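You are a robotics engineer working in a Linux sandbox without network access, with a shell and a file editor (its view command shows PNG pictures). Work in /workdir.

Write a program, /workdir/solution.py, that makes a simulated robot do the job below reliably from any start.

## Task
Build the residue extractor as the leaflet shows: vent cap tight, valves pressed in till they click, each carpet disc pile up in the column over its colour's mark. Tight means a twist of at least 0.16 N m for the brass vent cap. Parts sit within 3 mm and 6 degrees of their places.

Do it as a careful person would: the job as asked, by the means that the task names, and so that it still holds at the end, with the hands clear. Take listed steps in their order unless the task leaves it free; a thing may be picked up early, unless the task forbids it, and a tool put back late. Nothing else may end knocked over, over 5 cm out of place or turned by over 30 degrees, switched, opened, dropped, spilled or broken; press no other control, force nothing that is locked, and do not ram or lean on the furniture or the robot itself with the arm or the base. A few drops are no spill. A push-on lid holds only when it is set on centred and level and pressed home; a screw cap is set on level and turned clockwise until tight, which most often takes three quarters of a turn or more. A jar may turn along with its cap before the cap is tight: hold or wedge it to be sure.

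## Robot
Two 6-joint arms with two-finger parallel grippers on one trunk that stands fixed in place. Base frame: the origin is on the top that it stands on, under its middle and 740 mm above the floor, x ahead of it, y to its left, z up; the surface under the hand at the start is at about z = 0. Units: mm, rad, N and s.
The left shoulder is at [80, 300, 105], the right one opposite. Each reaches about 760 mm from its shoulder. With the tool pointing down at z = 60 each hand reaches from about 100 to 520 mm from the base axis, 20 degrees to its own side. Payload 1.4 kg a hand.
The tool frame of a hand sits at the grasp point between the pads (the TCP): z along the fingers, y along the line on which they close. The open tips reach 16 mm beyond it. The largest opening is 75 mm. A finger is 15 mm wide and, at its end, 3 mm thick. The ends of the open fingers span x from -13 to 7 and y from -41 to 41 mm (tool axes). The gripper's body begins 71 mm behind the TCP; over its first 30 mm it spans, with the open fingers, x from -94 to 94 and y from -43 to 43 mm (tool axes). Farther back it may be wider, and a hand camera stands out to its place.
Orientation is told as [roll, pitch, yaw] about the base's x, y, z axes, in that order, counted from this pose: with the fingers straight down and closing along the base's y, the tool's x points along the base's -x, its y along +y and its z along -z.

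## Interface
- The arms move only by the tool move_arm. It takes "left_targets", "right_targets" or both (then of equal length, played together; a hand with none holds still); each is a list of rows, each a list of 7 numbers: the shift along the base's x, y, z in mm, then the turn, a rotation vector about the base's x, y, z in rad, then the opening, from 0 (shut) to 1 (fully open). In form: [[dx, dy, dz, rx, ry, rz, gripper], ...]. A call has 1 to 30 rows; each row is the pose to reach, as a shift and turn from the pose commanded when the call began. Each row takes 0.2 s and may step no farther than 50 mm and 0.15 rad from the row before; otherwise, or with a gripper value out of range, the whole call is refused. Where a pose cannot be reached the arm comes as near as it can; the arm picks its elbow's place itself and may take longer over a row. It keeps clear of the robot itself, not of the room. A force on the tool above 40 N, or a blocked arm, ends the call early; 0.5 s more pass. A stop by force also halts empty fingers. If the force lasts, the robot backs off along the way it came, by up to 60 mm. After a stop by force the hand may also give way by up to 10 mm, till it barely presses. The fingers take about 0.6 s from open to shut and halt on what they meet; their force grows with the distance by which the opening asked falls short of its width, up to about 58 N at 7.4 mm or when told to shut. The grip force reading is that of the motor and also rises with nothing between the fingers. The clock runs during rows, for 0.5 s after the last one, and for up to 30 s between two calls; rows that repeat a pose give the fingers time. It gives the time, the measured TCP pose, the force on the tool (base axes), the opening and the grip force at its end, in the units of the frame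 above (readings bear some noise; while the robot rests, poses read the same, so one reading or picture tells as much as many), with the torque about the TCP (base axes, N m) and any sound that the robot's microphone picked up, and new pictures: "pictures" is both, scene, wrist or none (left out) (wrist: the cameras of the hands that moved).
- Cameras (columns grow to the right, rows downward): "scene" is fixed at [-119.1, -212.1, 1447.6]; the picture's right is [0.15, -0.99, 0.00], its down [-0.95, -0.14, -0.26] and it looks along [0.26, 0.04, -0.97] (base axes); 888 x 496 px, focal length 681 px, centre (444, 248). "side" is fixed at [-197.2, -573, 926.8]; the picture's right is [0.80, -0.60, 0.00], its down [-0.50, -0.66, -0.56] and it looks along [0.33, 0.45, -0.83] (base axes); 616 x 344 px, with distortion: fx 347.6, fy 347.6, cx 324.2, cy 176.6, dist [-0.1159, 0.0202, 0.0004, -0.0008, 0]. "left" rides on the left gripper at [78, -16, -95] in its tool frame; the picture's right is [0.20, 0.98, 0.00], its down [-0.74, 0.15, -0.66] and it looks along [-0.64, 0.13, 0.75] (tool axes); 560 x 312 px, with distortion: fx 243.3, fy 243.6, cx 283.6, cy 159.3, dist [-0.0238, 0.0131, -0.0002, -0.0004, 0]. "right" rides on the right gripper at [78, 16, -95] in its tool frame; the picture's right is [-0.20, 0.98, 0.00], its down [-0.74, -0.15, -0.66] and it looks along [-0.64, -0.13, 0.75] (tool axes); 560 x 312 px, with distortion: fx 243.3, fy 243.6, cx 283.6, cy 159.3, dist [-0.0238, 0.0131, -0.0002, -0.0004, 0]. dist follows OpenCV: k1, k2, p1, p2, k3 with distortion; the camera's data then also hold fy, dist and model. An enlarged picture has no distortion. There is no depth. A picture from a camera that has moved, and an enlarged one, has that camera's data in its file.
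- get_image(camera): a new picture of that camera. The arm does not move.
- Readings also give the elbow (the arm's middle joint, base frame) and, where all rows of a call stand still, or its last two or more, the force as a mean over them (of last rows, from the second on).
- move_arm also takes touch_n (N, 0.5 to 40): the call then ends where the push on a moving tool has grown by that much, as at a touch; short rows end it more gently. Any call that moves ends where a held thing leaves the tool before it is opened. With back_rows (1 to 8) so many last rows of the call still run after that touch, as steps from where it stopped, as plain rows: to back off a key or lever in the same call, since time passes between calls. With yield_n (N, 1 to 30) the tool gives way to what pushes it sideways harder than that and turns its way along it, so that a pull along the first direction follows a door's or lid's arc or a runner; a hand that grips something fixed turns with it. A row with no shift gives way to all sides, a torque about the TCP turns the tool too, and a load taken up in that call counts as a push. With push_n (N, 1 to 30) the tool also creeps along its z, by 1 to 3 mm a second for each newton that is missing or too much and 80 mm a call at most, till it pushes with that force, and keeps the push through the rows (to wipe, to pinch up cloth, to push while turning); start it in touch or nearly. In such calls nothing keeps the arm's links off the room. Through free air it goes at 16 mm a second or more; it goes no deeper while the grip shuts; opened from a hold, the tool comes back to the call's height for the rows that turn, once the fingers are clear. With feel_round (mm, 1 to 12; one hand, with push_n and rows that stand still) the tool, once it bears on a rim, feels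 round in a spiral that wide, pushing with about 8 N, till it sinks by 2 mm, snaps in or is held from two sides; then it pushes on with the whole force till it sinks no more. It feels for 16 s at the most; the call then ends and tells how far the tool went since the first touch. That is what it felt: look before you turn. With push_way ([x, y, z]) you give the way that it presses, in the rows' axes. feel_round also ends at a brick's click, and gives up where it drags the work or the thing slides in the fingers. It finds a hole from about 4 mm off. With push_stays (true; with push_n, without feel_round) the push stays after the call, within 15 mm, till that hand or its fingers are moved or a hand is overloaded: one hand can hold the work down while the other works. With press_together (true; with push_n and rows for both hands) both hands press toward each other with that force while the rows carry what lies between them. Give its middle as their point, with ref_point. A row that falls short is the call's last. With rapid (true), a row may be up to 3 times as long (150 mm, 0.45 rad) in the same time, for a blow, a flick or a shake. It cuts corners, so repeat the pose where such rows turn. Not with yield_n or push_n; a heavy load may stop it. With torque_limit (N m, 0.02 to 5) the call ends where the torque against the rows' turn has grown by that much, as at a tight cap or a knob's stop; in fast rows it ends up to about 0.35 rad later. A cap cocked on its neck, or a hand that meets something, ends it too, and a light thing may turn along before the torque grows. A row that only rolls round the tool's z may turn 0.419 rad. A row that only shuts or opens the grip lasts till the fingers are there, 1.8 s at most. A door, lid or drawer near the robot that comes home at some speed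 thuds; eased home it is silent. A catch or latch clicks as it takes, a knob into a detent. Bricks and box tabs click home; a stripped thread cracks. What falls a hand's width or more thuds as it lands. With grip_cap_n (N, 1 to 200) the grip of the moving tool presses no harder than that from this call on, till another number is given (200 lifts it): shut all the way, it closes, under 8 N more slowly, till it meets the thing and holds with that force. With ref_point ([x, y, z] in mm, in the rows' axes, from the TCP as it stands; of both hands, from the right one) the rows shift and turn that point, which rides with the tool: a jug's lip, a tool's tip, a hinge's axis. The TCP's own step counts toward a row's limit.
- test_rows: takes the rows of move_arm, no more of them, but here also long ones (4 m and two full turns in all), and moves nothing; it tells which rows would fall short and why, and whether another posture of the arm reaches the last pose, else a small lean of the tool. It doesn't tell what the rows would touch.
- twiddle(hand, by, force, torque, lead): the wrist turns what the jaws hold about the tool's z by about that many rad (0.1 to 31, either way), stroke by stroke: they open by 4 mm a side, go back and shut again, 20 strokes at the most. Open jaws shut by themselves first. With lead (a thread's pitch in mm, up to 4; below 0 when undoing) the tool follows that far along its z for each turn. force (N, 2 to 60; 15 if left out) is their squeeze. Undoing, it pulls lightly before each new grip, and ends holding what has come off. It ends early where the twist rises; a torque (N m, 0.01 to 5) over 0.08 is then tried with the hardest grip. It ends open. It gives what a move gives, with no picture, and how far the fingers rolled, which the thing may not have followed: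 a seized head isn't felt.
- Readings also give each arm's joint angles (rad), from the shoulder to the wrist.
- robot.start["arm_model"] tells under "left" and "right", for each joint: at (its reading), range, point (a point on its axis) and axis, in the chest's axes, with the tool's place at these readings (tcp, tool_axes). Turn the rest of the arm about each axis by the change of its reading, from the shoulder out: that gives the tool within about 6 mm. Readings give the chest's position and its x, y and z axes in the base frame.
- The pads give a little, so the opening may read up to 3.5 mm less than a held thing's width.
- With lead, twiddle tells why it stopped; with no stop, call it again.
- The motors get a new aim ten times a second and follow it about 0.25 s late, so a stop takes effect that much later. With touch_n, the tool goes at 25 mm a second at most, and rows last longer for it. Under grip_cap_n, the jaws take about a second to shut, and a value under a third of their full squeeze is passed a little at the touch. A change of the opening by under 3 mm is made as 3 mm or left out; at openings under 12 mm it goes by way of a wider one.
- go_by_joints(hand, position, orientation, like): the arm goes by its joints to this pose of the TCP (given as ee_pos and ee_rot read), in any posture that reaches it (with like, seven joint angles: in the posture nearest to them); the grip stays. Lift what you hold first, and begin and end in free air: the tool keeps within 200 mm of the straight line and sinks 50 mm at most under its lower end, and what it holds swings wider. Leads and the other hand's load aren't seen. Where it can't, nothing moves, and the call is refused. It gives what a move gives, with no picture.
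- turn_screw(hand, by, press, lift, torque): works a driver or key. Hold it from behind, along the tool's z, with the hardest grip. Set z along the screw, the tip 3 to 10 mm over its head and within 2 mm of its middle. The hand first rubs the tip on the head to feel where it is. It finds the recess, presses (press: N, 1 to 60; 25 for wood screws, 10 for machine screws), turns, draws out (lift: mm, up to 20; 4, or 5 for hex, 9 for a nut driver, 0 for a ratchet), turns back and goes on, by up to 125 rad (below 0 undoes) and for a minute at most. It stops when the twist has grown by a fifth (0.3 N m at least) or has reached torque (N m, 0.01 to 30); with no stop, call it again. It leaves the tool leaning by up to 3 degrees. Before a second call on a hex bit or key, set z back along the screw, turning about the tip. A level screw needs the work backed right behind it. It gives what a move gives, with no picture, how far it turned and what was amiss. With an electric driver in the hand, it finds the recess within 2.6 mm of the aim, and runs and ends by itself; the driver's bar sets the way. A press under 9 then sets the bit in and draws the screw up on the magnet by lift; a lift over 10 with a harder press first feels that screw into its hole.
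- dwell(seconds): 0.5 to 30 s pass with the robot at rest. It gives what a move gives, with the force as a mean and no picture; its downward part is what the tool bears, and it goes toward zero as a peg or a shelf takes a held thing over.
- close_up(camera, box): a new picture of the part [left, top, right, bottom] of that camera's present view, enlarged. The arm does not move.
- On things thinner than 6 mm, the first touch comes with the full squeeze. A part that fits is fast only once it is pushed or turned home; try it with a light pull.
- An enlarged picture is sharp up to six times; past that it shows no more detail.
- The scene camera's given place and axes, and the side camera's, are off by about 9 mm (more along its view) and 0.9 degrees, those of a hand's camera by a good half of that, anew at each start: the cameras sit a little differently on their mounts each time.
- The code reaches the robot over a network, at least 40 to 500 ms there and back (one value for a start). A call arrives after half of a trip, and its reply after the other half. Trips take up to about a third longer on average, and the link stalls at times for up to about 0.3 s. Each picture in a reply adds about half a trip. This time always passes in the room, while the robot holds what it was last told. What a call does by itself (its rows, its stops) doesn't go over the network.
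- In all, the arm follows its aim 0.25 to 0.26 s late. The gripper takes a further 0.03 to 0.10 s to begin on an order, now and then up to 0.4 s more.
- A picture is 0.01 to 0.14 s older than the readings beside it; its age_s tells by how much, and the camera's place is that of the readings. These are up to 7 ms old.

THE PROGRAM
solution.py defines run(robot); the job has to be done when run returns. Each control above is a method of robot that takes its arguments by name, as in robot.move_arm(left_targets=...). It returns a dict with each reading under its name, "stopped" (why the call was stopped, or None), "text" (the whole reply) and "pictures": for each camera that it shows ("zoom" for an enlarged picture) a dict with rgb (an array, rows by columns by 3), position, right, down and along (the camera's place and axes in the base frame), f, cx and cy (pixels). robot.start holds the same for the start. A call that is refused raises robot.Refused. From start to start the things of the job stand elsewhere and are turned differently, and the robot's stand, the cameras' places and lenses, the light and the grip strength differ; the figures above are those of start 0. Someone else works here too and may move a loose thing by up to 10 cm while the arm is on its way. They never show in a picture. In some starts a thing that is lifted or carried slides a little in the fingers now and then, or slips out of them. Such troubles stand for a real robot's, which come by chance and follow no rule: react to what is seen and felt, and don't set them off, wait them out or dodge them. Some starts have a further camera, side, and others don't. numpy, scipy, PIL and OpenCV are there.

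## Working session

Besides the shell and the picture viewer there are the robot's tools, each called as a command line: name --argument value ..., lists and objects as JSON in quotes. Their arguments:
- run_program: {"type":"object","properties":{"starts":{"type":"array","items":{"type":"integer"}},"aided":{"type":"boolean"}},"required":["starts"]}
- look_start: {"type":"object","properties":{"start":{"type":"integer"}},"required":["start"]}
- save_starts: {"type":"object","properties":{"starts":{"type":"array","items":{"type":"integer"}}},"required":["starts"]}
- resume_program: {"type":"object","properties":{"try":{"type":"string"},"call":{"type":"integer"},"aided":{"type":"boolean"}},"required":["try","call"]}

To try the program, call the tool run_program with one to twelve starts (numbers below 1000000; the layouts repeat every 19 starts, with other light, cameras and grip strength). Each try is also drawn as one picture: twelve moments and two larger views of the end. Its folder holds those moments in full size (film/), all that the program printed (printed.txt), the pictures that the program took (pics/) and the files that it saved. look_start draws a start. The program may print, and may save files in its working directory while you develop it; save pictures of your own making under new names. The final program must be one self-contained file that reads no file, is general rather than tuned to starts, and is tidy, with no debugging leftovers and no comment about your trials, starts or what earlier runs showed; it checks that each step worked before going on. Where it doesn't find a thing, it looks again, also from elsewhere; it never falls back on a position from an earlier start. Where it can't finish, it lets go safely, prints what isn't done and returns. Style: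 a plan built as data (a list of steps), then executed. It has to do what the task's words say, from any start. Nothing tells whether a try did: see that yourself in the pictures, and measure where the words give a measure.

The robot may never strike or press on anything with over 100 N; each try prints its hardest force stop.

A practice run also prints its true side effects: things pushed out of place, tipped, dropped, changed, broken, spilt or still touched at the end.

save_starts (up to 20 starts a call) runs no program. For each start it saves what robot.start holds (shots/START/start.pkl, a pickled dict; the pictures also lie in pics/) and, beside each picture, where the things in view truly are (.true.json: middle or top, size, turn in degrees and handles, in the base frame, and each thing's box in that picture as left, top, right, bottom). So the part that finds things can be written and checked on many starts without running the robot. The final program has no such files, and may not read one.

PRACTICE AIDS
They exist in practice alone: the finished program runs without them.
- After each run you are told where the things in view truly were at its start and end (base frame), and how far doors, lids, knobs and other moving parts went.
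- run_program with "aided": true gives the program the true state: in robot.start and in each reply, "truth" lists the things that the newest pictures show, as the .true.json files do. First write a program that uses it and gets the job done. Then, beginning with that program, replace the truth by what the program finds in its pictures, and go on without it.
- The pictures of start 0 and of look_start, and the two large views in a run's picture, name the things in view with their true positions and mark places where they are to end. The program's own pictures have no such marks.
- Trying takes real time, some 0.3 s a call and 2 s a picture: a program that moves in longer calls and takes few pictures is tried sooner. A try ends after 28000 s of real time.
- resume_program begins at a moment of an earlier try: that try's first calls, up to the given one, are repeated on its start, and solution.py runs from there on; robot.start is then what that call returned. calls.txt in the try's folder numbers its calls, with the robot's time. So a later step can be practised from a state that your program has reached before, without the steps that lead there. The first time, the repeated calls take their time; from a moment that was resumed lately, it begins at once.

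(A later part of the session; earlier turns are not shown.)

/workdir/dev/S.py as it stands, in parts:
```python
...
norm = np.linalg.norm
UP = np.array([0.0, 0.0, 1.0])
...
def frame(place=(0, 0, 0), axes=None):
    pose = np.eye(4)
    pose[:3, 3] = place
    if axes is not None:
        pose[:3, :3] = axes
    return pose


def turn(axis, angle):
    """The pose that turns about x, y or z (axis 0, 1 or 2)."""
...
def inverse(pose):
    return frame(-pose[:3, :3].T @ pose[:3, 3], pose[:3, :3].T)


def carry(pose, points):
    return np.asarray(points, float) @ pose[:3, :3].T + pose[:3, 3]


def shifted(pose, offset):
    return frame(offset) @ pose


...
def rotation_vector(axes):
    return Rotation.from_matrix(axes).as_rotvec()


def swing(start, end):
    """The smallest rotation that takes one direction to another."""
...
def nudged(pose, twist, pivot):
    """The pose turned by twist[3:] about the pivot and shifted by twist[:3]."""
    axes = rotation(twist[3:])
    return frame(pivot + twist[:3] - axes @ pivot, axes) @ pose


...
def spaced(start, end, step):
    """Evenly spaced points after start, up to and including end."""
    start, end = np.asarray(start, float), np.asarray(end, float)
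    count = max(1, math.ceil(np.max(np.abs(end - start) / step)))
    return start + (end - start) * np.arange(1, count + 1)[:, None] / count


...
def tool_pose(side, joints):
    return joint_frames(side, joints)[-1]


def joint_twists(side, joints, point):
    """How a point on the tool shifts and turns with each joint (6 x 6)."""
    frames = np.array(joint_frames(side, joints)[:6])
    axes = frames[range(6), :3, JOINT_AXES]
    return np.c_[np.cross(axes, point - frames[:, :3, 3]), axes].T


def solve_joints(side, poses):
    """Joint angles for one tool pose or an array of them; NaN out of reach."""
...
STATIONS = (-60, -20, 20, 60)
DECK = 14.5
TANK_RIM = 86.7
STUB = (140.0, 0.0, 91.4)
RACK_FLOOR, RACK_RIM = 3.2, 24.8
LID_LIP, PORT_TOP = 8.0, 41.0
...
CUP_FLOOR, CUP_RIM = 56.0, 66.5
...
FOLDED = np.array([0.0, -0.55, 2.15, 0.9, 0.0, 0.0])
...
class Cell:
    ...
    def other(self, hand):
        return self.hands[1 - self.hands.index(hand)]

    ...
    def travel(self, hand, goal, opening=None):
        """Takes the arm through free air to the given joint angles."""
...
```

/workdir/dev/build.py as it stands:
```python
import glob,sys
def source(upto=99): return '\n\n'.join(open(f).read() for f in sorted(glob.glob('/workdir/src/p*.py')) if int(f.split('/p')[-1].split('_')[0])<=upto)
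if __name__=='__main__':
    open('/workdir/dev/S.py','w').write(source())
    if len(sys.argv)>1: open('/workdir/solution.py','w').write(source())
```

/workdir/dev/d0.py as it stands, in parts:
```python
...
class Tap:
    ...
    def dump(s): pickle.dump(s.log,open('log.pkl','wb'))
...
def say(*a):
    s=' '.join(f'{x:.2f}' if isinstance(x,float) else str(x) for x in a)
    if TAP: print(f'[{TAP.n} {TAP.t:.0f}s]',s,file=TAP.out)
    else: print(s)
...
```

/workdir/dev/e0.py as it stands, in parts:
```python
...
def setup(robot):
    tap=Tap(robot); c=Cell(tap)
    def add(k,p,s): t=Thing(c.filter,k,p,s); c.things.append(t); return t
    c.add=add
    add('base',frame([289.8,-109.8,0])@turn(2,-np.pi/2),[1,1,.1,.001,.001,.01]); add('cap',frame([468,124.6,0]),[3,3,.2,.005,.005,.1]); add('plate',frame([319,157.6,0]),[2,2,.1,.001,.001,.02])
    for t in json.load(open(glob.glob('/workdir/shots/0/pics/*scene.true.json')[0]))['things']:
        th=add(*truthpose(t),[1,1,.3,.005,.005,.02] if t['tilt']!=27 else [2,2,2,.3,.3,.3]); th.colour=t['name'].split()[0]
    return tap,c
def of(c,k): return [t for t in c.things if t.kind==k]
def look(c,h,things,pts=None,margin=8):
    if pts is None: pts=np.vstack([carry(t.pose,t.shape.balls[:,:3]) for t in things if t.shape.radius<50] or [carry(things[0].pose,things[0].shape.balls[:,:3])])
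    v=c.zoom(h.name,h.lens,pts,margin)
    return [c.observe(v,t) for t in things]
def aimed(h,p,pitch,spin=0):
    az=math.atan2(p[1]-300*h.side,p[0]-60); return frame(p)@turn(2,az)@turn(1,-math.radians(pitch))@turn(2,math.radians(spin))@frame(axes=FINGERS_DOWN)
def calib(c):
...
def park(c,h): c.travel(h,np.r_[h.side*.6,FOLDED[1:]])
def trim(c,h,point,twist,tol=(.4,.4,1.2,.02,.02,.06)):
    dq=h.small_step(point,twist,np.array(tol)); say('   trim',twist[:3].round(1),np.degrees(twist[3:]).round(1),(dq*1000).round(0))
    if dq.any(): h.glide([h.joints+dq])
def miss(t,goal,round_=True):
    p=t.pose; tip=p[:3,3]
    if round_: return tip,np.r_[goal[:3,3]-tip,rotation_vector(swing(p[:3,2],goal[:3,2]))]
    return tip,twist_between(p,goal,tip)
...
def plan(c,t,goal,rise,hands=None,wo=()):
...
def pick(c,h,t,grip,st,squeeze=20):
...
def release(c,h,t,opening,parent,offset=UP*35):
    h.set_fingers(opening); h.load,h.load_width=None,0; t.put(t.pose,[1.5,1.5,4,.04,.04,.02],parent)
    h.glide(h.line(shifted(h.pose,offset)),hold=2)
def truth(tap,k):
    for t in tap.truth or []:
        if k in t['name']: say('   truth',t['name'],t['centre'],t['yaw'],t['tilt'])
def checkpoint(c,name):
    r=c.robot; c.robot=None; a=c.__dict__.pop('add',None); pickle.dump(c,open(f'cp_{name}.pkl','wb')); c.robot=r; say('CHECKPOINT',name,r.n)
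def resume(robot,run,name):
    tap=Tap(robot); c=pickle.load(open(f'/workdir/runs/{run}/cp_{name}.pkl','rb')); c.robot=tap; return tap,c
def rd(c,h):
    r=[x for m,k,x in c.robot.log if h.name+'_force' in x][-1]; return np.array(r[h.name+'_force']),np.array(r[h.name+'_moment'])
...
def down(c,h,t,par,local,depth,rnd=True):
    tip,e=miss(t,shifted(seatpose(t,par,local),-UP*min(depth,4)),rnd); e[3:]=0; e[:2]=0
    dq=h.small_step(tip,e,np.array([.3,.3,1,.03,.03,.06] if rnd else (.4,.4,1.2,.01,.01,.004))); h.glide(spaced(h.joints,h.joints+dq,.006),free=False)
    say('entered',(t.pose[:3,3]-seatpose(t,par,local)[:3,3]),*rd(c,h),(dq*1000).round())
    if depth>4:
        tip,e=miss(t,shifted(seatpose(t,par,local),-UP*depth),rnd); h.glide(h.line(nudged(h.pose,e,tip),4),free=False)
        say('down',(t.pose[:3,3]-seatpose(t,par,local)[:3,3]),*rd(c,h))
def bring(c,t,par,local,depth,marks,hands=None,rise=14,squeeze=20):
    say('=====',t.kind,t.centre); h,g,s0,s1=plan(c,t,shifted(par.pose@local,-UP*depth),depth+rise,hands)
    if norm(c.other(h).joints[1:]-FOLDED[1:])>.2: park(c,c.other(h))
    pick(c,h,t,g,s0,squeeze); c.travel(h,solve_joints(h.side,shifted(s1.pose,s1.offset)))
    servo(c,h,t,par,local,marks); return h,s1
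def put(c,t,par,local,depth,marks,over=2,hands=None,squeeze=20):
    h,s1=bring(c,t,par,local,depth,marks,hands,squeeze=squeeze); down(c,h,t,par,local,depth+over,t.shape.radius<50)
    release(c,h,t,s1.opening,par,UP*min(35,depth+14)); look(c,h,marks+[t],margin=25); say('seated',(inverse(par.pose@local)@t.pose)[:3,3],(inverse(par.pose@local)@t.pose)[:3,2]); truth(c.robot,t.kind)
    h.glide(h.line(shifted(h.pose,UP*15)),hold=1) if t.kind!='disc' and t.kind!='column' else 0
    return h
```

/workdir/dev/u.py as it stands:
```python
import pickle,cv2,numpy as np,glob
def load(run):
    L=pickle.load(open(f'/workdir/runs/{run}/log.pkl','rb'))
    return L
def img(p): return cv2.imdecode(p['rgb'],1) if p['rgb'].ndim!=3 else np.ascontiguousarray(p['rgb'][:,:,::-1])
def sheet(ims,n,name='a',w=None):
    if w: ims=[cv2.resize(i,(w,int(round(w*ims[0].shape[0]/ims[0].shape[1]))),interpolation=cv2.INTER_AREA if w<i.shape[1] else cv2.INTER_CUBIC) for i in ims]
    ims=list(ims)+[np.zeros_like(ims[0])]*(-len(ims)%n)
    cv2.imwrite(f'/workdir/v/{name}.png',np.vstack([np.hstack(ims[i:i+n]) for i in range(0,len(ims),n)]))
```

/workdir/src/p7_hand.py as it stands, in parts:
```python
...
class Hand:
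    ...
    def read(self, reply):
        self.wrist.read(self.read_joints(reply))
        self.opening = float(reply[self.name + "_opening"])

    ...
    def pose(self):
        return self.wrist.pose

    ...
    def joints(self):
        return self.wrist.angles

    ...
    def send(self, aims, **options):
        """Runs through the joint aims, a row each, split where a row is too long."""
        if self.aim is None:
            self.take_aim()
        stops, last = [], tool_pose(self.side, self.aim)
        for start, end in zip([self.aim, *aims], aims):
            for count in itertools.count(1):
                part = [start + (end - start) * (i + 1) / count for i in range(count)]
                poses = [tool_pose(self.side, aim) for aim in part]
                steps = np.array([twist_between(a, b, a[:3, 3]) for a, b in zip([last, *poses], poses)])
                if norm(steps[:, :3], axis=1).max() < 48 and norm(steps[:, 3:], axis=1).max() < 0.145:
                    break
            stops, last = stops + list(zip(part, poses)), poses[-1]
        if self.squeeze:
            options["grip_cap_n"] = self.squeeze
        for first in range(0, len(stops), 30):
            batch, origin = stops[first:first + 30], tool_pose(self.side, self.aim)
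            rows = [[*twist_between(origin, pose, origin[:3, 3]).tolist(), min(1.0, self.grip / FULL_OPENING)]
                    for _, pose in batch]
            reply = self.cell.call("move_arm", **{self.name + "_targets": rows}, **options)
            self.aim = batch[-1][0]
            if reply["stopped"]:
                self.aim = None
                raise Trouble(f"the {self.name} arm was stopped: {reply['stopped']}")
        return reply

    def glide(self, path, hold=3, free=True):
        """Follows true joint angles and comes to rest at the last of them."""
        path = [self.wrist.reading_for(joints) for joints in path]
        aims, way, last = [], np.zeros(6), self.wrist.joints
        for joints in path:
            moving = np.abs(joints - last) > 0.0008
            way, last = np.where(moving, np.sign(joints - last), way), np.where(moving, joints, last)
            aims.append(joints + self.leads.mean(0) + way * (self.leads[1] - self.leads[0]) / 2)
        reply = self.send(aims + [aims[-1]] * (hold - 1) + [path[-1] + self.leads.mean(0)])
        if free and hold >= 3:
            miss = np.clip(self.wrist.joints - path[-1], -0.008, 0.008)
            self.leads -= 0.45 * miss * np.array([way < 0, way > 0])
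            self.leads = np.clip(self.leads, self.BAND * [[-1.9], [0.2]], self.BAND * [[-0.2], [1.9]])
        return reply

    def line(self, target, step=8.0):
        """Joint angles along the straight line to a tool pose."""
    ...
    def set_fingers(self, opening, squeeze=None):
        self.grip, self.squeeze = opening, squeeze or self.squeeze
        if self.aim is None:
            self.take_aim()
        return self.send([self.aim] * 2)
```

```bash
cd /workdir/runs/009*; cut -c1-200 out.txt | sed -n '1,140p'
```

```text
[3 4s]     fit base sup 0.85 n 51 sur 2 f 243 [3.3 7.3 0.5 0.  1.4 0.8]
[3 4s]     fit rack sup 0.73 n 207 sur 2 f 243 [ 0.3 -6.  -0.4 -0.  -0.5 -0.2]
[3 4s]     fit lid sup 0.54 n 335 sur 0 f 243 [ 0.3  0.7 -0.   0.1  0.1  0.3]
[5 8s]     fit base sup 0.57 n 280 sur 2 f 243 [-0.5 -0.5  1.9  0.   0.3  0.2]
[5 8s]     fit rack sup 0.71 n 300 sur 3 f 243 [ 1.1  0.1  0.5  0.1 -0.2 -0.4]
[5 8s]     fit lid sup 0.51 n 268 sur 0 f 243 [-0.3 -0.1 -0.   0.   0.  -0.1]
[7 12s]     fit plate sup 0.65 n 253 sur 0 f 243 [ 0.3  0.4 -0.1 -0.   0.1 -0.4]
[7 12s]     fit rack sup 0.85 n 30 sur 2 f 243 [-2.3 -0.9 -0.6  0.   0.2 -0.2]
[12 19s]     fit lid sup 0.62 n 364 sur 4 f 243 [ 7.9  1.1 11.5 -0.4 -3.   0.7]
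[14 22s]     fit base sup 0.67 n 350 sur 6 f 243 [ 2.3  4.   0.8 -0.2 -0.4 -0.2]
[14 22s]     fit plate sup 0.49 n 132 sur 0 f 243 [-0.3 -0.2  0.1  0.  -0.   0.2]
[14 22s]     fit rack sup 0.60 n 96 sur 0 f 243 [-0.1  0.1 -0.1  0.   0.   0. ]
[14 22s]     fit lid sup 0.71 n 386 sur 1 f 243 [-0.2  0.3 -0.   0.1 -0.1 -0.1]
[16 27s]     fit lid sup 0.53 n 277 sur 2 f 243 [-2.7 -1.4 -1.2 -0.1  0.2  0.2]
[18 30s] CHECKPOINT calib 18
[18 30s] plan left 0.46 lean 32.00 [-7.3  0.  20.1]
[20 34s]     fit cap sup 0.74 n 279 sur 1 f 915 [0.7 0.6 0.2 0.1 0.3 0.2]
[22 37s]     fit cap sup 0.71 n 510 sur 13 f 920 [ 1.8 -1.5  2.  -0.1 -1.7  1.3]
[22 37s] at grasp [ 1.71 -1.23 -0.34]
[22 37s]    trim [ 1.7 -1.2 -0.3] [-0.2 -0.7 -0.3] [ 0.  0.  0. -7.  4.  5.]
[24 41s] closed 26.30 17.80 local [-0.43 -0.09  0.99]
[25 43s] lifted 26.30
[27 47s]     fit base sup 0.44 n 442 sur 4 f 243 [ 1.2  2.   3.4 -0.  -0.1  0.3]
[27 47s]     fit cap sup 0.57 n 82 sur 0 f 243 [ 0.2 -0.  -0.3  0.2  0.  -0. ]
[31 53s]     fit cap sup 0.74 n 279 sur 0 f 898 [ 0.7  0.6 -0.9 -0.4  0.3  0.1]
[31 53s] ===== cap [ 386.56 -133.76    8.07]
[31 53s] plan right 0.21 lean -0.00 [-2.4  0.  19. ]
[35 65s]     fit cap sup 0.76 n 277 sur 3 f 1085 [ 2.6  3.5 -1.7 -0.1 -0.3  0.2]
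[37 68s]     fit cap sup 0.77 n 277 sur 7 f 897 [ 1.6  1.5  0.8  1.3 -0.7  0. ]
[37 68s] at grasp [ 0.35  1.21 -1.93]
[37 68s]    trim [ 0.4  1.2 -1.9] [ 0.5 -0.1  0.1] [  0.   0.   7. -12.  -6.   0.]
[39 72s] closed 26.30 16.70 local [-0.37  0.13 -0.67]
[40 74s] lifted 26.30
[42 78s]     fit base sup 0.71 n 335 sur 13 f 243 [-5.6  1.7 -0.5  0.3  0.8  0.1]
[42 78s]     fit cap sup 0.45 n 74 sur 0 f 243 [ 0.5 -0.1 -0.   0.4  0.7  0. ]
[43 78s]     fit cap sup 0.66 n 223 sur 3 f 830 [-0.   0.  -0.2 -0.5 -1.7  0. ]
[43 78s]     fit base sup 0.67 n 316 sur 18 f 830 [ 0.2 -0.2 -0.6  0.3 -0.1  0.3]
[43 78s] hover miss [ -6.37  -0.68 -12.89] [0.18 1.07 0.  ] local [-3.4  -0.15 18.53] [-126.88  127.04   -0.82]
[45 80s]     fit base sup 0.71 n 287 sur 5 f 712 [-2.3 -1.3 -1.  -0.2  0.4 -0. ]
[45 80s]     fit cap sup 0.63 n 217 sur 3 f 712 [ 0.1 -0.  -0.4 -0.2 -0.   0. ]
[45 80s] miss [-0.1  -0.57  2.28] [ 0.17 -0.09 -0.  ]
[45 80s]    trim [-0.1 -0.6  2.3] [ 0.2 -0.1 -0. ] [  0.  -9.   0.   0.   0. -12.]
[47 81s]     fit base sup 0.68 n 209 sur 0 f 697 [-0.   0.1  0.1  0.  -0.   0. ]
[47 81s]     fit cap sup 0.63 n 217 sur 2 f 697 [ 0.1 -0.  -0.3 -0.2 -0.   0. ]
[47 81s] miss [-0.29 -0.28  1.1 ] [0.19 0.28 0.  ]
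[47 81s] CHECKPOINT capover 47
[48 84s] entered [-0.85 -0.06 -4.25] [-0.5  0.6 -1.4] [-0.01  0.   -0.03] [ 0. 26.  0.  0.  0.  0.]
[49 85s] down [-0.51 -0.19 -8.09] [ 1.7 -0.1  2.3] [ 0.08  0.   -0.01]
[50 85s]     fit base sup 0.70 n 223 sur 1 f 592 [-0.5 -0.1 -0.7 -0.   0.1 -0. ]
[50 85s]     fit cap sup 0.56 n 215 sur 1 f 592 [ 0.  -0.  -0.1 -0.3 -0.2  0. ]
[50 85s] cap [140.14  -0.02  83.91]
[50 85s] CHECKPOINT capon 50
[51 148s]   ! twiddle None ['fingers rolled: 2.251', 'strokes: 5']
[51 148s] time_s: 148.5
left_ee_pos: [259.0, 431.8, 164.9]
left_ee_rot: [-0.021, -0.614, 0.609]
left_force: [-0.2, -0.6, -0.4]
left_mean force: [-0.62, -0.2, -0.34]
left_moment: [-0.01, -0.01, 0.01]
left_opening: 37.1
left_finger_force: 0.0
left_joint angles: [-0.597, -0.518, 0.0, 2.121, 0.925, 1.557, 0.01]
left_elbow: [-32.0, 238.1, 334.1]
right_ee_pos: [288.3, -252.1, 92.8]
right_ee_rot: [0.007, 0.012, -2.012]
right_force: [0.7, 0.2, 1.6]
right_mean force: [0.53, 0.29, 2.14]
right_moment: [0.01, 0.1, 0.01]
right_opening: 74.9
right_finger_force: 0.0
right_joint angles: [0.033, -0.243, 0.0, 2.169, 1.204, 1.564, 2.047]
right_elbow: [16.1, -301.0, 361.2]
chest position: [0.0, -0.1, 105.1]
chest axes: [[1.0, 0.0, 0.0], [0.0, 1.0, 0.0], [0.0, 0.0, 1.0]]
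fingers rolled: 2.251
strokes: 5
[52 148s]     fit base sup 0.69 n 240 sur 8 f 542 [ 0.6  0.2  1.6  0.3  0.5 -0.4]
[52 148s]     fit cap sup 0.63 n 259 sur 2 f 542 [-0.9 -0.3  4.4  0.4 -0.4 -0. ]
[52 148s] cap [140.23  -0.74  84.43]
[53 214s]   ! twiddle None ['fingers rolled: 0.052', 'strokes: 3']
[53 214s] time_s: 214.3
left_ee_pos: [258.9, 431.9, 164.7]
left_ee_rot: [-0.021, -0.613, 0.609]
left_force: [-0.4, -0.2, -0.3]
left_mean force: [-0.29, 0.01, -0.06]
left_moment: [0.06, -0.01, -0.06]
left_opening: 37.1
left_finger_force: 0.1
left_joint angles: [-0.597, -0.517, 0.0, 2.121, 0.925, 1.557, 0.01]
left_elbow: [-31.0, 238.0, 333.8]
right_ee_pos: [286.1, -255.1, 76.1]
right_ee_rot: [-0.019, 0.014, -2.033]
right_force: [0.4, 1.3, 2.6]
right_mean force: [0.52, 0.72, 2.28]
right_moment: [-0.01, 0.08, 0.05]
right_opening: 74.9
right_finger_force: 0.0
right_joint angles: [0.01, -0.225, 0.0, 2.222, 1.155, 1.55, 2.044]
right_elbow: [20.9, -300.0, 362.0]
chest position: [0.0, -0.1, 105.1]
chest axes: [[1.0, 0.0, 0.0], [0.0, 1.0, 0.0], [0.0, 0.0, 1.0]]
fingers rolled: 0.052
strokes: 3
[54 214s]     fit base sup 0.68 n 206 sur 3 f 479 [-0.8 -0.3  0.1 -0.   0.1 -0.1]
[54 214s]     fit cap sup 0.69 n 257 sur 3 f 479 [-1.1 -0.1  4.8  0.7 -0.4 -0. ]
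[54 214s] cap [140.03  -0.99  84.82]
[56 218s] Traceback (most recent call last):
  File "solution.py", line 17, in run
    h.set_fingers(45); h.glide(h.line(shifted(h.pose,UP*30))); checkpoint(c,'cap')
                               ~~~~~~^^^^^^^^^^^^^^^^^^^^^^^
  File "/workdir/dev/S.py", line 977, in line
    raise Trouble(f"the {self.name} arm cannot keep to a straight line")
S.Trouble: the right arm cannot keep to a straight line
```

```bash
cd /workdir/dev; cat > sh.py <<'E'
import sys,cv2,glob
from u import sheet
run=glob.glob(f'/workdir/runs/{sys.argv[1]}*')[0] if '/' not in sys.argv[1] else sys.argv[1]; n=int(sys.argv[2])
sheet([cv2.resize(cv2.imread(f'{run}/dbg/{int(i):04d}.jpg'),(728,406)) for i in sys.argv[3:]],n,'a',w=min(728,1600//n))
E
python sh.py 009 3 22 43 47 50 52 54; cat ../runs/009*/calls.txt | tail -12 | cut -c1-200; ls ../runs/009*
```

```text
45 79.6 s close_up
46 81.1 s move_arm
47 81.2 s close_up
48 83.6 s move_arm
49 85.2 s move_arm
50 85.3 s close_up
51 148.5 s twiddle
52 148.6 s close_up
53 214.3 s twiddle
54 214.4 s close_up
55 215.4 s go_by_joints
56 218.0 s move_arm
calls.txt
cp_calib.pkl
cp_capon.pkl
cp_capover.pkl
dbg
film
film.png
log.pkl
out.txt
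pics
printed.txt
solution.py
```

View /workdir/v/a.png

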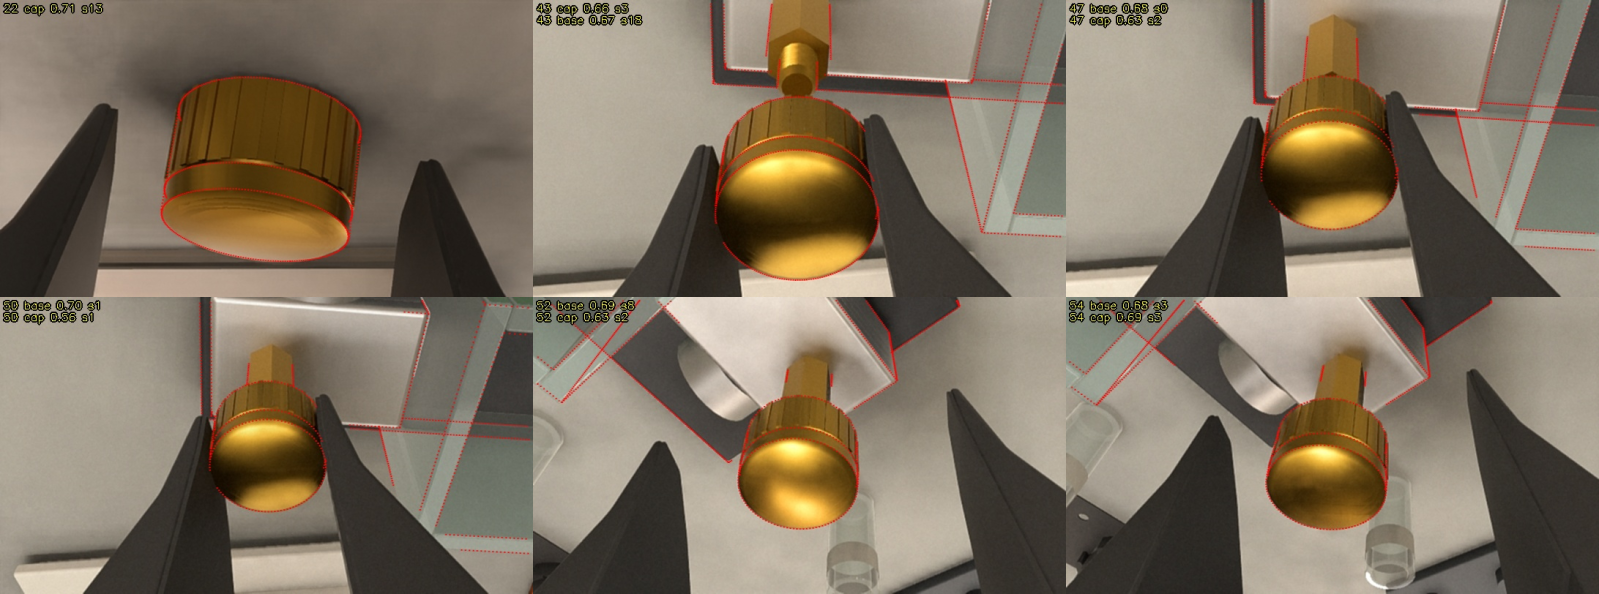

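```bash
cd /workdir/src; python - <<'E'
s=open('p7_hand.py').read()
s=s.replace('''    def glide(self, path, hold=3, free=True):
        """Follows true joint angles and comes to rest at the last of them."""
''','''    def bias(self, joints, force, point=(0, 0, 0)):
        """The shift of the aim that makes a point in the tool frame push with a force."""
        place = carry(tool_pose(self.side, joints), point)
        return joint_twists(self.side, joints, place)[:3].T @ force / self.STIFFNESS

    def glide(self, path, hold=3, free=True, force=None, point=(0, 0, 0), relax=True):
        """Follows true joint angles and comes to rest at the last of them."""
''').replace('''        reply = self.send(aims + [aims[-1]] * (hold - 1) + [path[-1] + self.leads.mean(0)])
''','''        aims += [aims[-1]] * (hold - 1) + [path[-1] + self.leads.mean(0)] * relax
        if force is not None:
            aims = [aim + self.bias(aim, force, point) for aim in aims]
        reply = self.send(aims)
''')
open('p7_hand.py','w').write(s)
E
cd ../dev; python build.py
cat > /workdir/solution.py <<'E'
import sys,traceback; sys.path.insert(0,'/workdir/dev')
from e0 import *
def run(robot):
    tap,c=resume(robot,'009_start0','capon')
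    try:
        L,R=c.hands; B=c.things[0]; cap=of(c,'cap')[0]; h=R; total=0; grip=inverse(cap.pose)@h.pose
        def about(a): return nudged(h.pose,np.array([0,0,0,0,0,-a]),carry(B.pose,STUB))
        def arc(a,dz=0):
            n=math.ceil(abs(a)/.1); return solve_joints(h.side,np.array([shifted(about(a*(i+1)/n),UP*dz*(i+1)/n) for i in range(n)]))
        tight=0
        for s in range(5):
            while h.joints[5]<1.45 and tight<3:
                q0=h.joints[5]; r=h.glide(arc(.4),free=False,force=-UP*4,relax=False,hold=2); total+=h.joints[5]-q0
                lag=(h.aim-h.wrist.joints); say('turn',total,'lag',(lag*1000).round(),*rd(c,h),h.opening,'cap',(inverse(B.pose)@cap.pose)[:3,3])
                tight+=lag[5]>.04
            h.set_fingers(40); h.load,h.load_width=None,0; cap.put(B.pose@frame([140,0,83]),[.5,.5,3,.03,.03,.01],B); look(c,h,[B,cap],margin=20); say('cap',(inverse(B.pose)@cap.pose)[:3,3],(inverse(B.pose)@cap.pose)[:3,2])
            if tight>=3: break
            h.glide(arc(-1.5-h.joints[5])); look(c,h,[B,cap],margin=20); e=np.r_[cap.pose[:3,3]-(h.pose@inverse(grip))[:3,3],0,0,0]; trim(c,h,h.pose[:3,3],e,(.5,.5,1,.02,.02,.1))
            h.set_fingers(0,20); h.load,h.load_width=cap,27.4; cap.put(cap.pose,[1,1,1,.01,.01,.01],h.wrist)
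        h.glide(h.line(shifted(h.pose,UP*30))); checkpoint(c,'cap')
        rack=of(c,'rack')[0]; put(c,rack,B,frame([0,0,TANK_RIM]),TANK_RIM-DECK,[B],squeeze=40); checkpoint(c,'rack')
        for x,t in zip(STATIONS,of(c,'vial')[:2]): put(c,t,rack,frame([x,0,RACK_RIM]),14,[B,rack],over=0)
        checkpoint(c,'vials')
    except Exception: say(traceback.format_exc())
    finally: tap.dump()
E
```

```text
(no output)
```

resume_program --try "009_start0" --call 50 --aided true

```text
start 0: the program ran to its end; ended at 214 s after 73 calls; force stops 0; side effects: none; picture: runs/010_start0/film.png
truly, at the start (base frame, mm): orange vial rack middle [435.0, -8.0, 31.0], turned -83.0 degrees; white extractor lid middle [452.0, -270.0, 21.0], turned -80.0 degrees; collecting vial middle [157.0, -217.0, 28.0], turned -144.0 degrees; filter column middle [489.0, 264.0, 34.0], turned -159.0 degrees; blue carpet disc middle [206.0, -507.0, 7.0], turned -50.0 degrees; collecting vial middle [134.0, -425.0, 28.0], turned 143.0 degrees; filter column middle [402.0, 263.0, 34.0], turned 126.0 degrees; yellow carpet disc middle [401.0, -402.0, 10.0], turned -180.0 degrees; collecting vial middle [139.0, -99.0, 28.0], turned 180.0 degrees; filter column middle [222.0, 36.0, 34.0], turned -166.0 degrees; red carpet disc middle [454.0, -411.0, 7.0], turned -65.0 degrees; collecting vial middle [244.0, -337.0, 28.0], turned -111.0 degrees; filter column middle [95.0, 114.0, 34.0], turned 6.0 degrees; green carpet disc middle [420.0, -458.0, 7.0], turned 37.0 degrees; teal flow valve middle [179.0, -35.0, 10.0], turned -144.0 degrees; teal flow valve middle [318.0, 69.0, 10.0], turned -85.0 degrees
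truly, at the end (base frame, mm): orange vial rack middle [435.0, -8.0, 31.0], turned -83.0 degrees; white extractor lid middle [452.0, -270.0, 21.0], turned -80.0 degrees; collecting vial middle [157.0, -217.0, 28.0], turned -144.0 degrees; filter column middle [489.0, 264.0, 34.0], turned -159.0 degrees; blue carpet disc middle [206.0, -507.0, 7.0], turned -50.0 degrees; collecting vial middle [134.0, -425.0, 28.0], turned 143.0 degrees; filter column middle [402.0, 263.0, 34.0], turned 126.0 degrees; yellow carpet disc middle [401.0, -402.0, 10.0], turned -180.0 degrees; collecting vial middle [139.0, -99.0, 28.0], turned 180.0 degrees; filter column middle [222.0, 36.0, 34.0], turned -166.0 degrees; red carpet disc middle [454.0, -411.0, 7.0], turned -65.0 degrees; collecting vial middle [244.0, -337.0, 28.0], turned -111.0 degrees; filter column middle [95.0, 114.0, 34.0], turned 6.0 degrees; green carpet disc middle [420.0, -458.0, 7.0], turned 37.0 degrees; teal flow valve middle [179.0, -35.0, 10.0], turned -144.0 degrees; teal flow valve middle [318.0, 69.0, 10.0], turned -85.0 degrees
```

```bash
cd /workdir/runs/010*; cut -c1-170 out.txt | grep -v "fit base" | sed -n '1,140p'
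```

```text
[1 87s] turn 0.32 lag [ -7. -14.  24. -27.  -8.  24.] [4.6 1.3 3.9] [-0.03  0.08  0.07] 26.30 cap [140.53  -0.58  83.67]
[2 88s] turn 0.66 lag [ -7. -11.  21. -20.  -2.  26.] [4.5 0.  5.8] [-0.03 -0.08  0.08] 26.30 cap [140.53  -1.05  83.43]
[3 90s] turn 1.00 lag [-10. -12.  25. -17.  10.  21.] [4.4 0.3 5.7] [ 0.02 -0.08  0.1 ] 26.30 cap [140.79  -1.1   83.52]
[4 92s] turn 1.38 lag [ -9. -12.  25.  18.  31.  18.] [5.2 1.4 4.3] [ 0.02 -0.08  0.13] 26.30 cap [140.78  -1.9   83.8 ]
[5 94s] turn 1.77 lag [  6. -10.  24.  30.  33.  19.] [ 3.4 -0.7  4. ] [-0.02 -0.07  0.12] 26.30 cap [140.15  -1.73  84.12]
[7 95s]     fit cap sup 0.65 n 257 sur 3 f 572 [-0.7 -0.6  0.2  0.5 -0.4 -0. ]
[7 95s] cap [140.33  -0.45  83.42] [ 0.01 -0.01  1.  ]
[10 103s]     fit cap sup 0.59 n 259 sur 7 f 562 [ 0.5  0.6  0.3 -1.  -0.3  0.1]
[10 103s]    trim [-5.  -7.8  3.4] [0. 0. 0.] [-24. -14.   0.  25.   0.  16.]
[13 109s] turn 2.13 lag [-11.  23.  -3. -25.   3.  18.] [-4.5  0.5  2. ] [0.1  0.12 0.07] 26.30 cap [141.33  -1.83  83.01]
[14 110s] turn 2.48 lag [ -9.  29.  -7. -29.  10.  18.] [-5.1 -0.2  3.3] [0.04 0.08 0.07] 26.30 cap [141.53  -2.71  82.46]
[15 112s] turn 2.82 lag [-11.  27.  -4. -31.  15.  18.] [-4.6 -0.2  2.1] [0.05 0.02 0.1 ] 26.30 cap [141.04  -3.11  82.19]
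[16 113s] turn 3.16 lag [-13.  -6.  25. -25.  17.  16.] [4.4 0.5 6.3] [0.09 0.03 0.12] 26.30 cap [140.47  -2.26  82.75]
[17 115s] turn 3.50 lag [ -8. -10.  25. -20.  28.  22.] [3.9 2.2 5.4] [-0.03 -0.12  0.09] 26.30 cap [140.35  -1.93  82.78]
[18 117s] turn 3.86 lag [-11.  -9.  25.  14.  30.  16.] [5.  2.2 5.3] [ 0.1  -0.04  0.13] 26.30 cap [140.    -2.34  83.  ]
[19 118s] turn 4.24 lag [-8. -7. 24. 25. 33. 17.] [5.1 0.8 4.3] [-0.03  0.02  0.12] 26.30 cap [140.    -1.41  83.17]
[20 120s] turn 4.65 lag [  3. -11.  28.  29.  30.  15.] [ 3.7 -1.4  4.5] [ 0.08 -0.06  0.09] 26.30 cap [139.19  -1.2   83.13]
[22 121s]     fit cap sup 0.62 n 217 sur 4 f 572 [-0.7 -0.8 -0.9  0.2  0.3 -0. ]
[22 121s] cap [140.52  -0.61  82.39] [0.   0.01 1.  ]
[25 130s]     fit cap sup 0.63 n 259 sur 11 f 570 [ 0.5  0.8  0.8 -1.  -1.   0.1]
[25 130s]    trim [-5.9 -5.9  2.2] [0. 0. 0.] [-16.  -9.   0.  24.   0.  32.]
[28 135s] turn 5.01 lag [-10.  25.  -7. -24.   2.  17.] [-5.7 -0.1  1.8] [0.05 0.1  0.07] 26.60 cap [141.84  -2.24  82.13]
[29 136s] turn 5.36 lag [ -9.  30.  -7. -26.  12.  20.] [-4.6 -1.1  4.3] [0.02 0.08 0.08] 26.30 cap [141.62  -2.73  81.72]
[30 138s] turn 5.70 lag [-10.  28.  -5. -28.  15.  20.] [-4.8 -0.1  3.2] [0.05 0.09 0.1 ] 26.30 cap [141.48  -2.93  81.29]
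[31 140s] turn 6.04 lag [ -7. -13.  31. -30.  25.  22.] [6.  2.2 6.5] [0.   0.05 0.07] 26.30 cap [140.84  -2.55  81.82]
[32 141s] turn 6.39 lag [ -9. -10.  27. -21.  29.  22.] [3.2 1.5 5.9] [ 0.06 -0.06  0.11] 26.30 cap [140.49  -2.46  81.84]
[33 143s] turn 6.74 lag [ -7.  -7.  24. -11.  35.  24.] [3.3 0.4 4.6] [ 0.11 -0.12  0.09] 26.30 cap [140.17  -1.96  81.75]
[34 145s] turn 7.11 lag [ -8. -11.  29.  21.  35.  23.] [4.4 1.6 5.1] [ 0.02 -0.12  0.1 ] 26.30 cap [139.95  -1.2   82.04]
[35 146s] turn 7.52 lag [ 4. -6. 26. 33. 31. 16.] [5.3 0.  5.6] [-0.03  0.02  0.06] 26.30 cap [139.1   -1.    82.21]
[37 147s]     fit cap sup 0.63 n 218 sur 4 f 569 [-0.7 -0.8 -1.3 -0.1  0.1 -0. ]
[37 147s] cap [140.51  -0.56  82.02] [-0.  0.  1.]
[40 156s]     fit cap sup 0.63 n 228 sur 8 f 572 [ 0.3  0.9  0.5 -0.9 -0.6  0.1]
[40 156s]    trim [-6.3 -3.   3.6] [0. 0. 0.] [  0. -14.   0.  26.   5.  20.]
[43 161s] turn 7.87 lag [ -7.  25.  -6. -24. -20.  24.] [-4.9 -0.9  3. ] [-0.04  0.    0.06] 26.60 cap [140.44  -2.05  81.26]
[44 163s] turn 8.22 lag [ -9.  26.  -4. -32. -19.  23.] [-5.   0.5  2.5] [-0.09 -0.03  0.1 ] 26.60 cap [140.48  -2.4   80.85]
[45 164s] turn 8.56 lag [ -8.  -9.  29. -29. -12.  20.] [4.9 0.7 6.5] [-0.11  0.09  0.08] 26.60 cap [140.26  -2.56  81.27]
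[46 166s] turn 8.90 lag [ -9.  -8.  27. -25.  20.  22.] [3.5 2.3 4.4] [ 0.03 -0.06  0.07] 26.60 cap [140.79  -1.49  81.2 ]
[47 168s] turn 9.24 lag [-10.  -7.  26. -17.  30.  24.] [4.2 0.9 6. ] [0.03 0.   0.07] 26.60 cap [140.87  -1.39  81.17]
[48 169s] turn 9.60 lag [-9. -4. 25. -9. 32. 19.] [3.4 2.1 6.3] [0.04 0.02 0.12] 26.60 cap [141.02  -1.04  81.2 ]
[49 171s] turn 9.98 lag [-7. -8. 28. 24. 37. 20.] [5.  2.7 4.3] [ 0.04 -0.07  0.1 ] 26.60 cap [141.15  -0.66  81.41]
[50 172s] turn 10.40 lag [ 4. -6. 29. 33. 32. 16.] [ 4.7 -0.2  4.8] [ 0.09 -0.07  0.08] 26.60 cap [140.18  -0.66  81.74]
[52 174s]     fit cap sup 0.65 n 230 sur 2 f 567 [-0.6 -0.5 -1.6  0.   0.4 -0. ]
[52 174s] cap [140.28  -0.54  81.62] [0.   0.01 1.  ]
[55 182s]     fit cap sup 0.63 n 246 sur 8 f 566 [ 0.3  0.8  0.1 -0.6 -0.9  0.1]
[55 182s]    trim [-5.5 -4.1  4.5] [0. 0. 0.] [  0. -17.   0.  28.  11.   0.]
[58 187s] turn 10.75 lag [ -8.  29. -10. -20. -22.  19.] [-4.8 -0.2  1.3] [-0.03  0.04  0.09] 26.60 cap [140.45  -1.71  80.63]
[59 189s] turn 11.09 lag [ -7.  29.  -6. -30. -16.  22.] [-5.1  0.4  2.9] [-0.09  0.    0.09] 26.60 cap [140.73  -2.05  80.14]
[60 191s] turn 11.43 lag [ -8.  -3.  24. -25. -11.  21.] [4.5 0.3 6.8] [-0.01  0.02  0.07] 26.60 cap [140.46  -1.4   80.72]
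[61 192s] turn 11.77 lag [ -8. -10.  28. -24.  22.  22.] [4.  1.4 6.1] [-0.07  0.09  0.12] 26.60 cap [141.29  -1.51  80.55]
[62 194s] turn 12.13 lag [-11. -11.  30. -20.  28.  18.] [4.5 1.5 5.4] [0.02 0.07 0.08] 26.60 cap [141.28  -1.49  80.6 ]
[63 196s] turn 12.49 lag [-10.  -5.  25.  -9.  33.  22.] [2.8 1.5 5.7] [ 0.07 -0.07  0.07] 26.60 cap [141.17  -1.58  80.65]
[64 197s] turn 12.87 lag [-6. -6. 25. 29. 38. 20.] [4.4 0.  4.9] [ 0.03 -0.04  0.09] 26.60 cap [140.87  -1.59  80.76]
[65 199s] turn 13.29 lag [ 6. -5. 27. 36. 32. 17.] [4.7 0.2 5.3] [0.04 0.05 0.11] 26.60 cap [139.91  -1.    81.11]
[67 200s]     fit cap sup 0.63 n 237 sur 2 f 570 [-0.5 -0.3 -2.1  0.2  0.1 -0. ]
[67 200s] cap [140.16  -0.43  81.06] [0. 0. 1.]
[70 208s]     fit cap sup 0.64 n 243 sur 5 f 574 [ 0.2  0.6  0.1 -0.8 -0.7  0. ]
[70 208s]    trim [-5.2 -3.6  3.4] [0. 0. 0.] [  0. -12.   0.  26.   9.   0.]
[73 214s]   ! move_arm stopped in row 6 (right hand): the held thing left the tool; the commanded pose is now the measured one ['stopped in row 6 (right hand): the held t
[73 214s] Traceback (most recent call last):
  File "solution.py", line 20, in run
    h.glide(h.line(shifted(h.pose,UP*30))); checkpoint(c,'cap')
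    ~~~~~~~^^^^^^^^^^^^^^^^^^^^^^^^^^^^^^^
  File "/workdir/dev/S.py", line 972, in glide
    reply = self.send(aims)
  File "/workdir/dev/S.py", line 953, in send
    raise Trouble(f"the {self.name} arm was stopped: {reply['stopped']}")
S.Trouble: the right arm was stopped: stopped in row 6 (right hand): the held thing left the tool; the commanded pose is now the measured one
```

```bash
cd /workdir/src; python - <<'E'
s=open('p7_hand.py').read()
s=s.replace('''                self.aim = None
                raise''','''                self.aim = self.wrist.joints
                raise''')
open('p7_hand.py','w').write(s)
E
cd ../dev; python build.py
cat > /workdir/solution.py <<'E'
import sys,traceback,os; sys.path.insert(0,'/workdir/dev')
from e0 import *
def captest(c,squeeze):
    L,h=c.hands; B=c.things[0]; cap=of(c,'cap')[0]
    goal=frame([388,-135,0]); _,g,s0,s1=plan(c,cap,goal,40,[L]); pick(c,L,cap,g,s0); c.travel(L,solve_joints(L.side,shifted(s1.pose,s1.offset)))
    look(c,L,[B,cap],margin=60); tip,e=miss(cap,shifted(goal,-UP*1)); L.glide(L.line(nudged(L.pose,e,tip)),free=False); release(c,L,cap,s1.opening,None); look(c,L,[cap])
    loc=frame(STUB); bring(c,cap,B,loc,6,[B],[h],squeeze=squeeze); down(c,h,cap,B,loc,10); grip=inverse(cap.pose)@h.pose; total=0; tight=0
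    def at(q6):
        T=cap.pose@grip if not h.load else B.pose@frame([140,0,(inverse(B.pose)@cap.pose)[2,3]])@grip
        T=frame(T[:3,3],T[:3,:3]); piv=carry(B.pose,STUB); T=nudged(T,np.r_[0,0,0,rotation_vector(swing(T[:3,2],-UP))],T[:3,3])
        P=np.array([nudged(T,np.array([0,0,0,0,0,a]),piv) for a in np.arange(0,6.283,.03)]); Q=solve_joints(h.side,P)
        return np.array([Q[np.nanargmin(abs(Q[:,5]-a))] for a in q6])
    for s in range(9):
        while h.joints[5]<1.6 and tight<4:
            q0=h.joints[5]; r=h.glide(at(spaced([q0],[min(1.75,q0+(.45 if total>11 else 3.5))],.13)[:,0]),free=False,force=-UP*3,relax=False,hold=2); total+=h.joints[5]-q0
            lag=(h.aim-h.wrist.joints); say('turn',total,'lag',(lag*1000).round(),*rd(c,h),h.opening)
            tight+=lag[5]>.04
        h.set_fingers(42); h.load,h.load_width=None,0; cap.put(B.pose@frame([140,0,82]),[.3,.3,3,.01,.01,.01],B); look(c,h,[B,cap],margin=20); say('cap',(inverse(B.pose)@cap.pose)[:3,3],(inverse(B.pose)@cap.pose)[:3,2])
        if tight>=4: break
        h.glide(at(spaced([h.joints[5]],[-1.7],.13)[:,0])); say('regrip miss',(inverse(cap.pose@grip)@h.pose)[:3,3],cap.pose[:3,3]-(h.pose@inverse(grip))[:3,3])
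        h.set_fingers(0,squeeze); h.load,h.load_width=cap,27.4; cap.put(cap.pose,[1,1,1,.01,.01,.01],h.wrist)
def press(c,t,lid):
    h=c.hands[1]; top=carry(t.pose,[0,0,34]); pt=np.array([5.5,0,15.5]); T=aimed(h,top,16)@frame(-pt)
    if norm(c.other(h).joints[1:]-FOLDED[1:])>.2: park(c,c.other(h))
    c.travel(h,solve_joints(h.side,shifted(T,UP*20)),8); look(c,h,[lid,t],margin=40)
    T=aimed(h,carry(t.pose,[0,0,34]),16)@frame(-pt); h.glide(h.line(shifted(T,UP*2))); look(c,h,[lid,t],margin=30); say('over',carry(inverse(t.pose)@h.pose,pt),'valve',(inverse(lid.pose)@t.pose)[:3,3])
    q=solve_joints(h.side,shifted(T,-UP*1))
    for F in (4,8,12,16,20,25,30):
        r=h.glide([q],free=False,force=-UP*F,point=pt,relax=False,hold=2); say('press',F,carry(inverse(t.pose)@h.pose,pt),*rd(c,h),((h.aim-h.wrist.joints)*1000).round())
        if 'click' in r['text']: break
    h.glide(h.line(shifted(h.pose,UP*20)),free=False); t.put(t.pose,[1,1,4,.03,.03,.01],lid); look(c,h,[lid,t],margin=30); say('valve',(inverse(lid.pose)@t.pose)[:3,3],(inverse(lid.pose)@t.pose)[:3,2]); truth(c.robot,'valve')
def run(robot):
    tap,c=setup(robot); n=int(os.getcwd().split('start')[-1])//19
    try:
        for p,y in (([156,97,9.5],-82),([254,38,9.5],-170)): c.add('valve',frame(p)@turn(2,np.radians(y))@turn(1,np.pi/2)@frame([0,0,-17]),[3,3,.3,.01,.01,.15])
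        L,R=c.hands; B=c.things[0]; calib(c); checkpoint(c,'calib')
        if n==0: captest(c,15)
        if n==1:
            rack=of(c,'rack')[0]; put(c,rack,B,frame([0,0,TANK_RIM]),TANK_RIM-DECK,[B],squeeze=40); checkpoint(c,'rack')
            for x,t in zip(STATIONS,of(c,'vial')): put(c,t,rack,frame([x,0,RACK_RIM]),14,[B,rack],over=0); checkpoint(c,f'vial{x}')
        if n>=2:
            lid=of(c,'lid')[0]; put(c,lid,B,frame([0,0,TANK_RIM]),8,[B],squeeze=40); checkpoint(c,'lid')
            v=of(c,'valve')[0]; put(c,v,lid,frame([-20,0,PORT_TOP]),9,[B,lid],hands=[c.hands[n%2]]); checkpoint(c,'valve'); press(c,v,lid); checkpoint(c,'pressed')
            k=of(c,'column')[2]; put(c,k,v,frame([0,0,34]),13,[lid,v]); checkpoint(c,'column')
            d=of(c,'disc')[2]; put(c,d,k,frame([0,0,CUP_RIM]),3,[lid,k],over=1,squeeze=10); checkpoint(c,'disc')
    except Exception: say(traceback.format_exc())
    finally: tap.dump()
E
```

```text
(no output)
```

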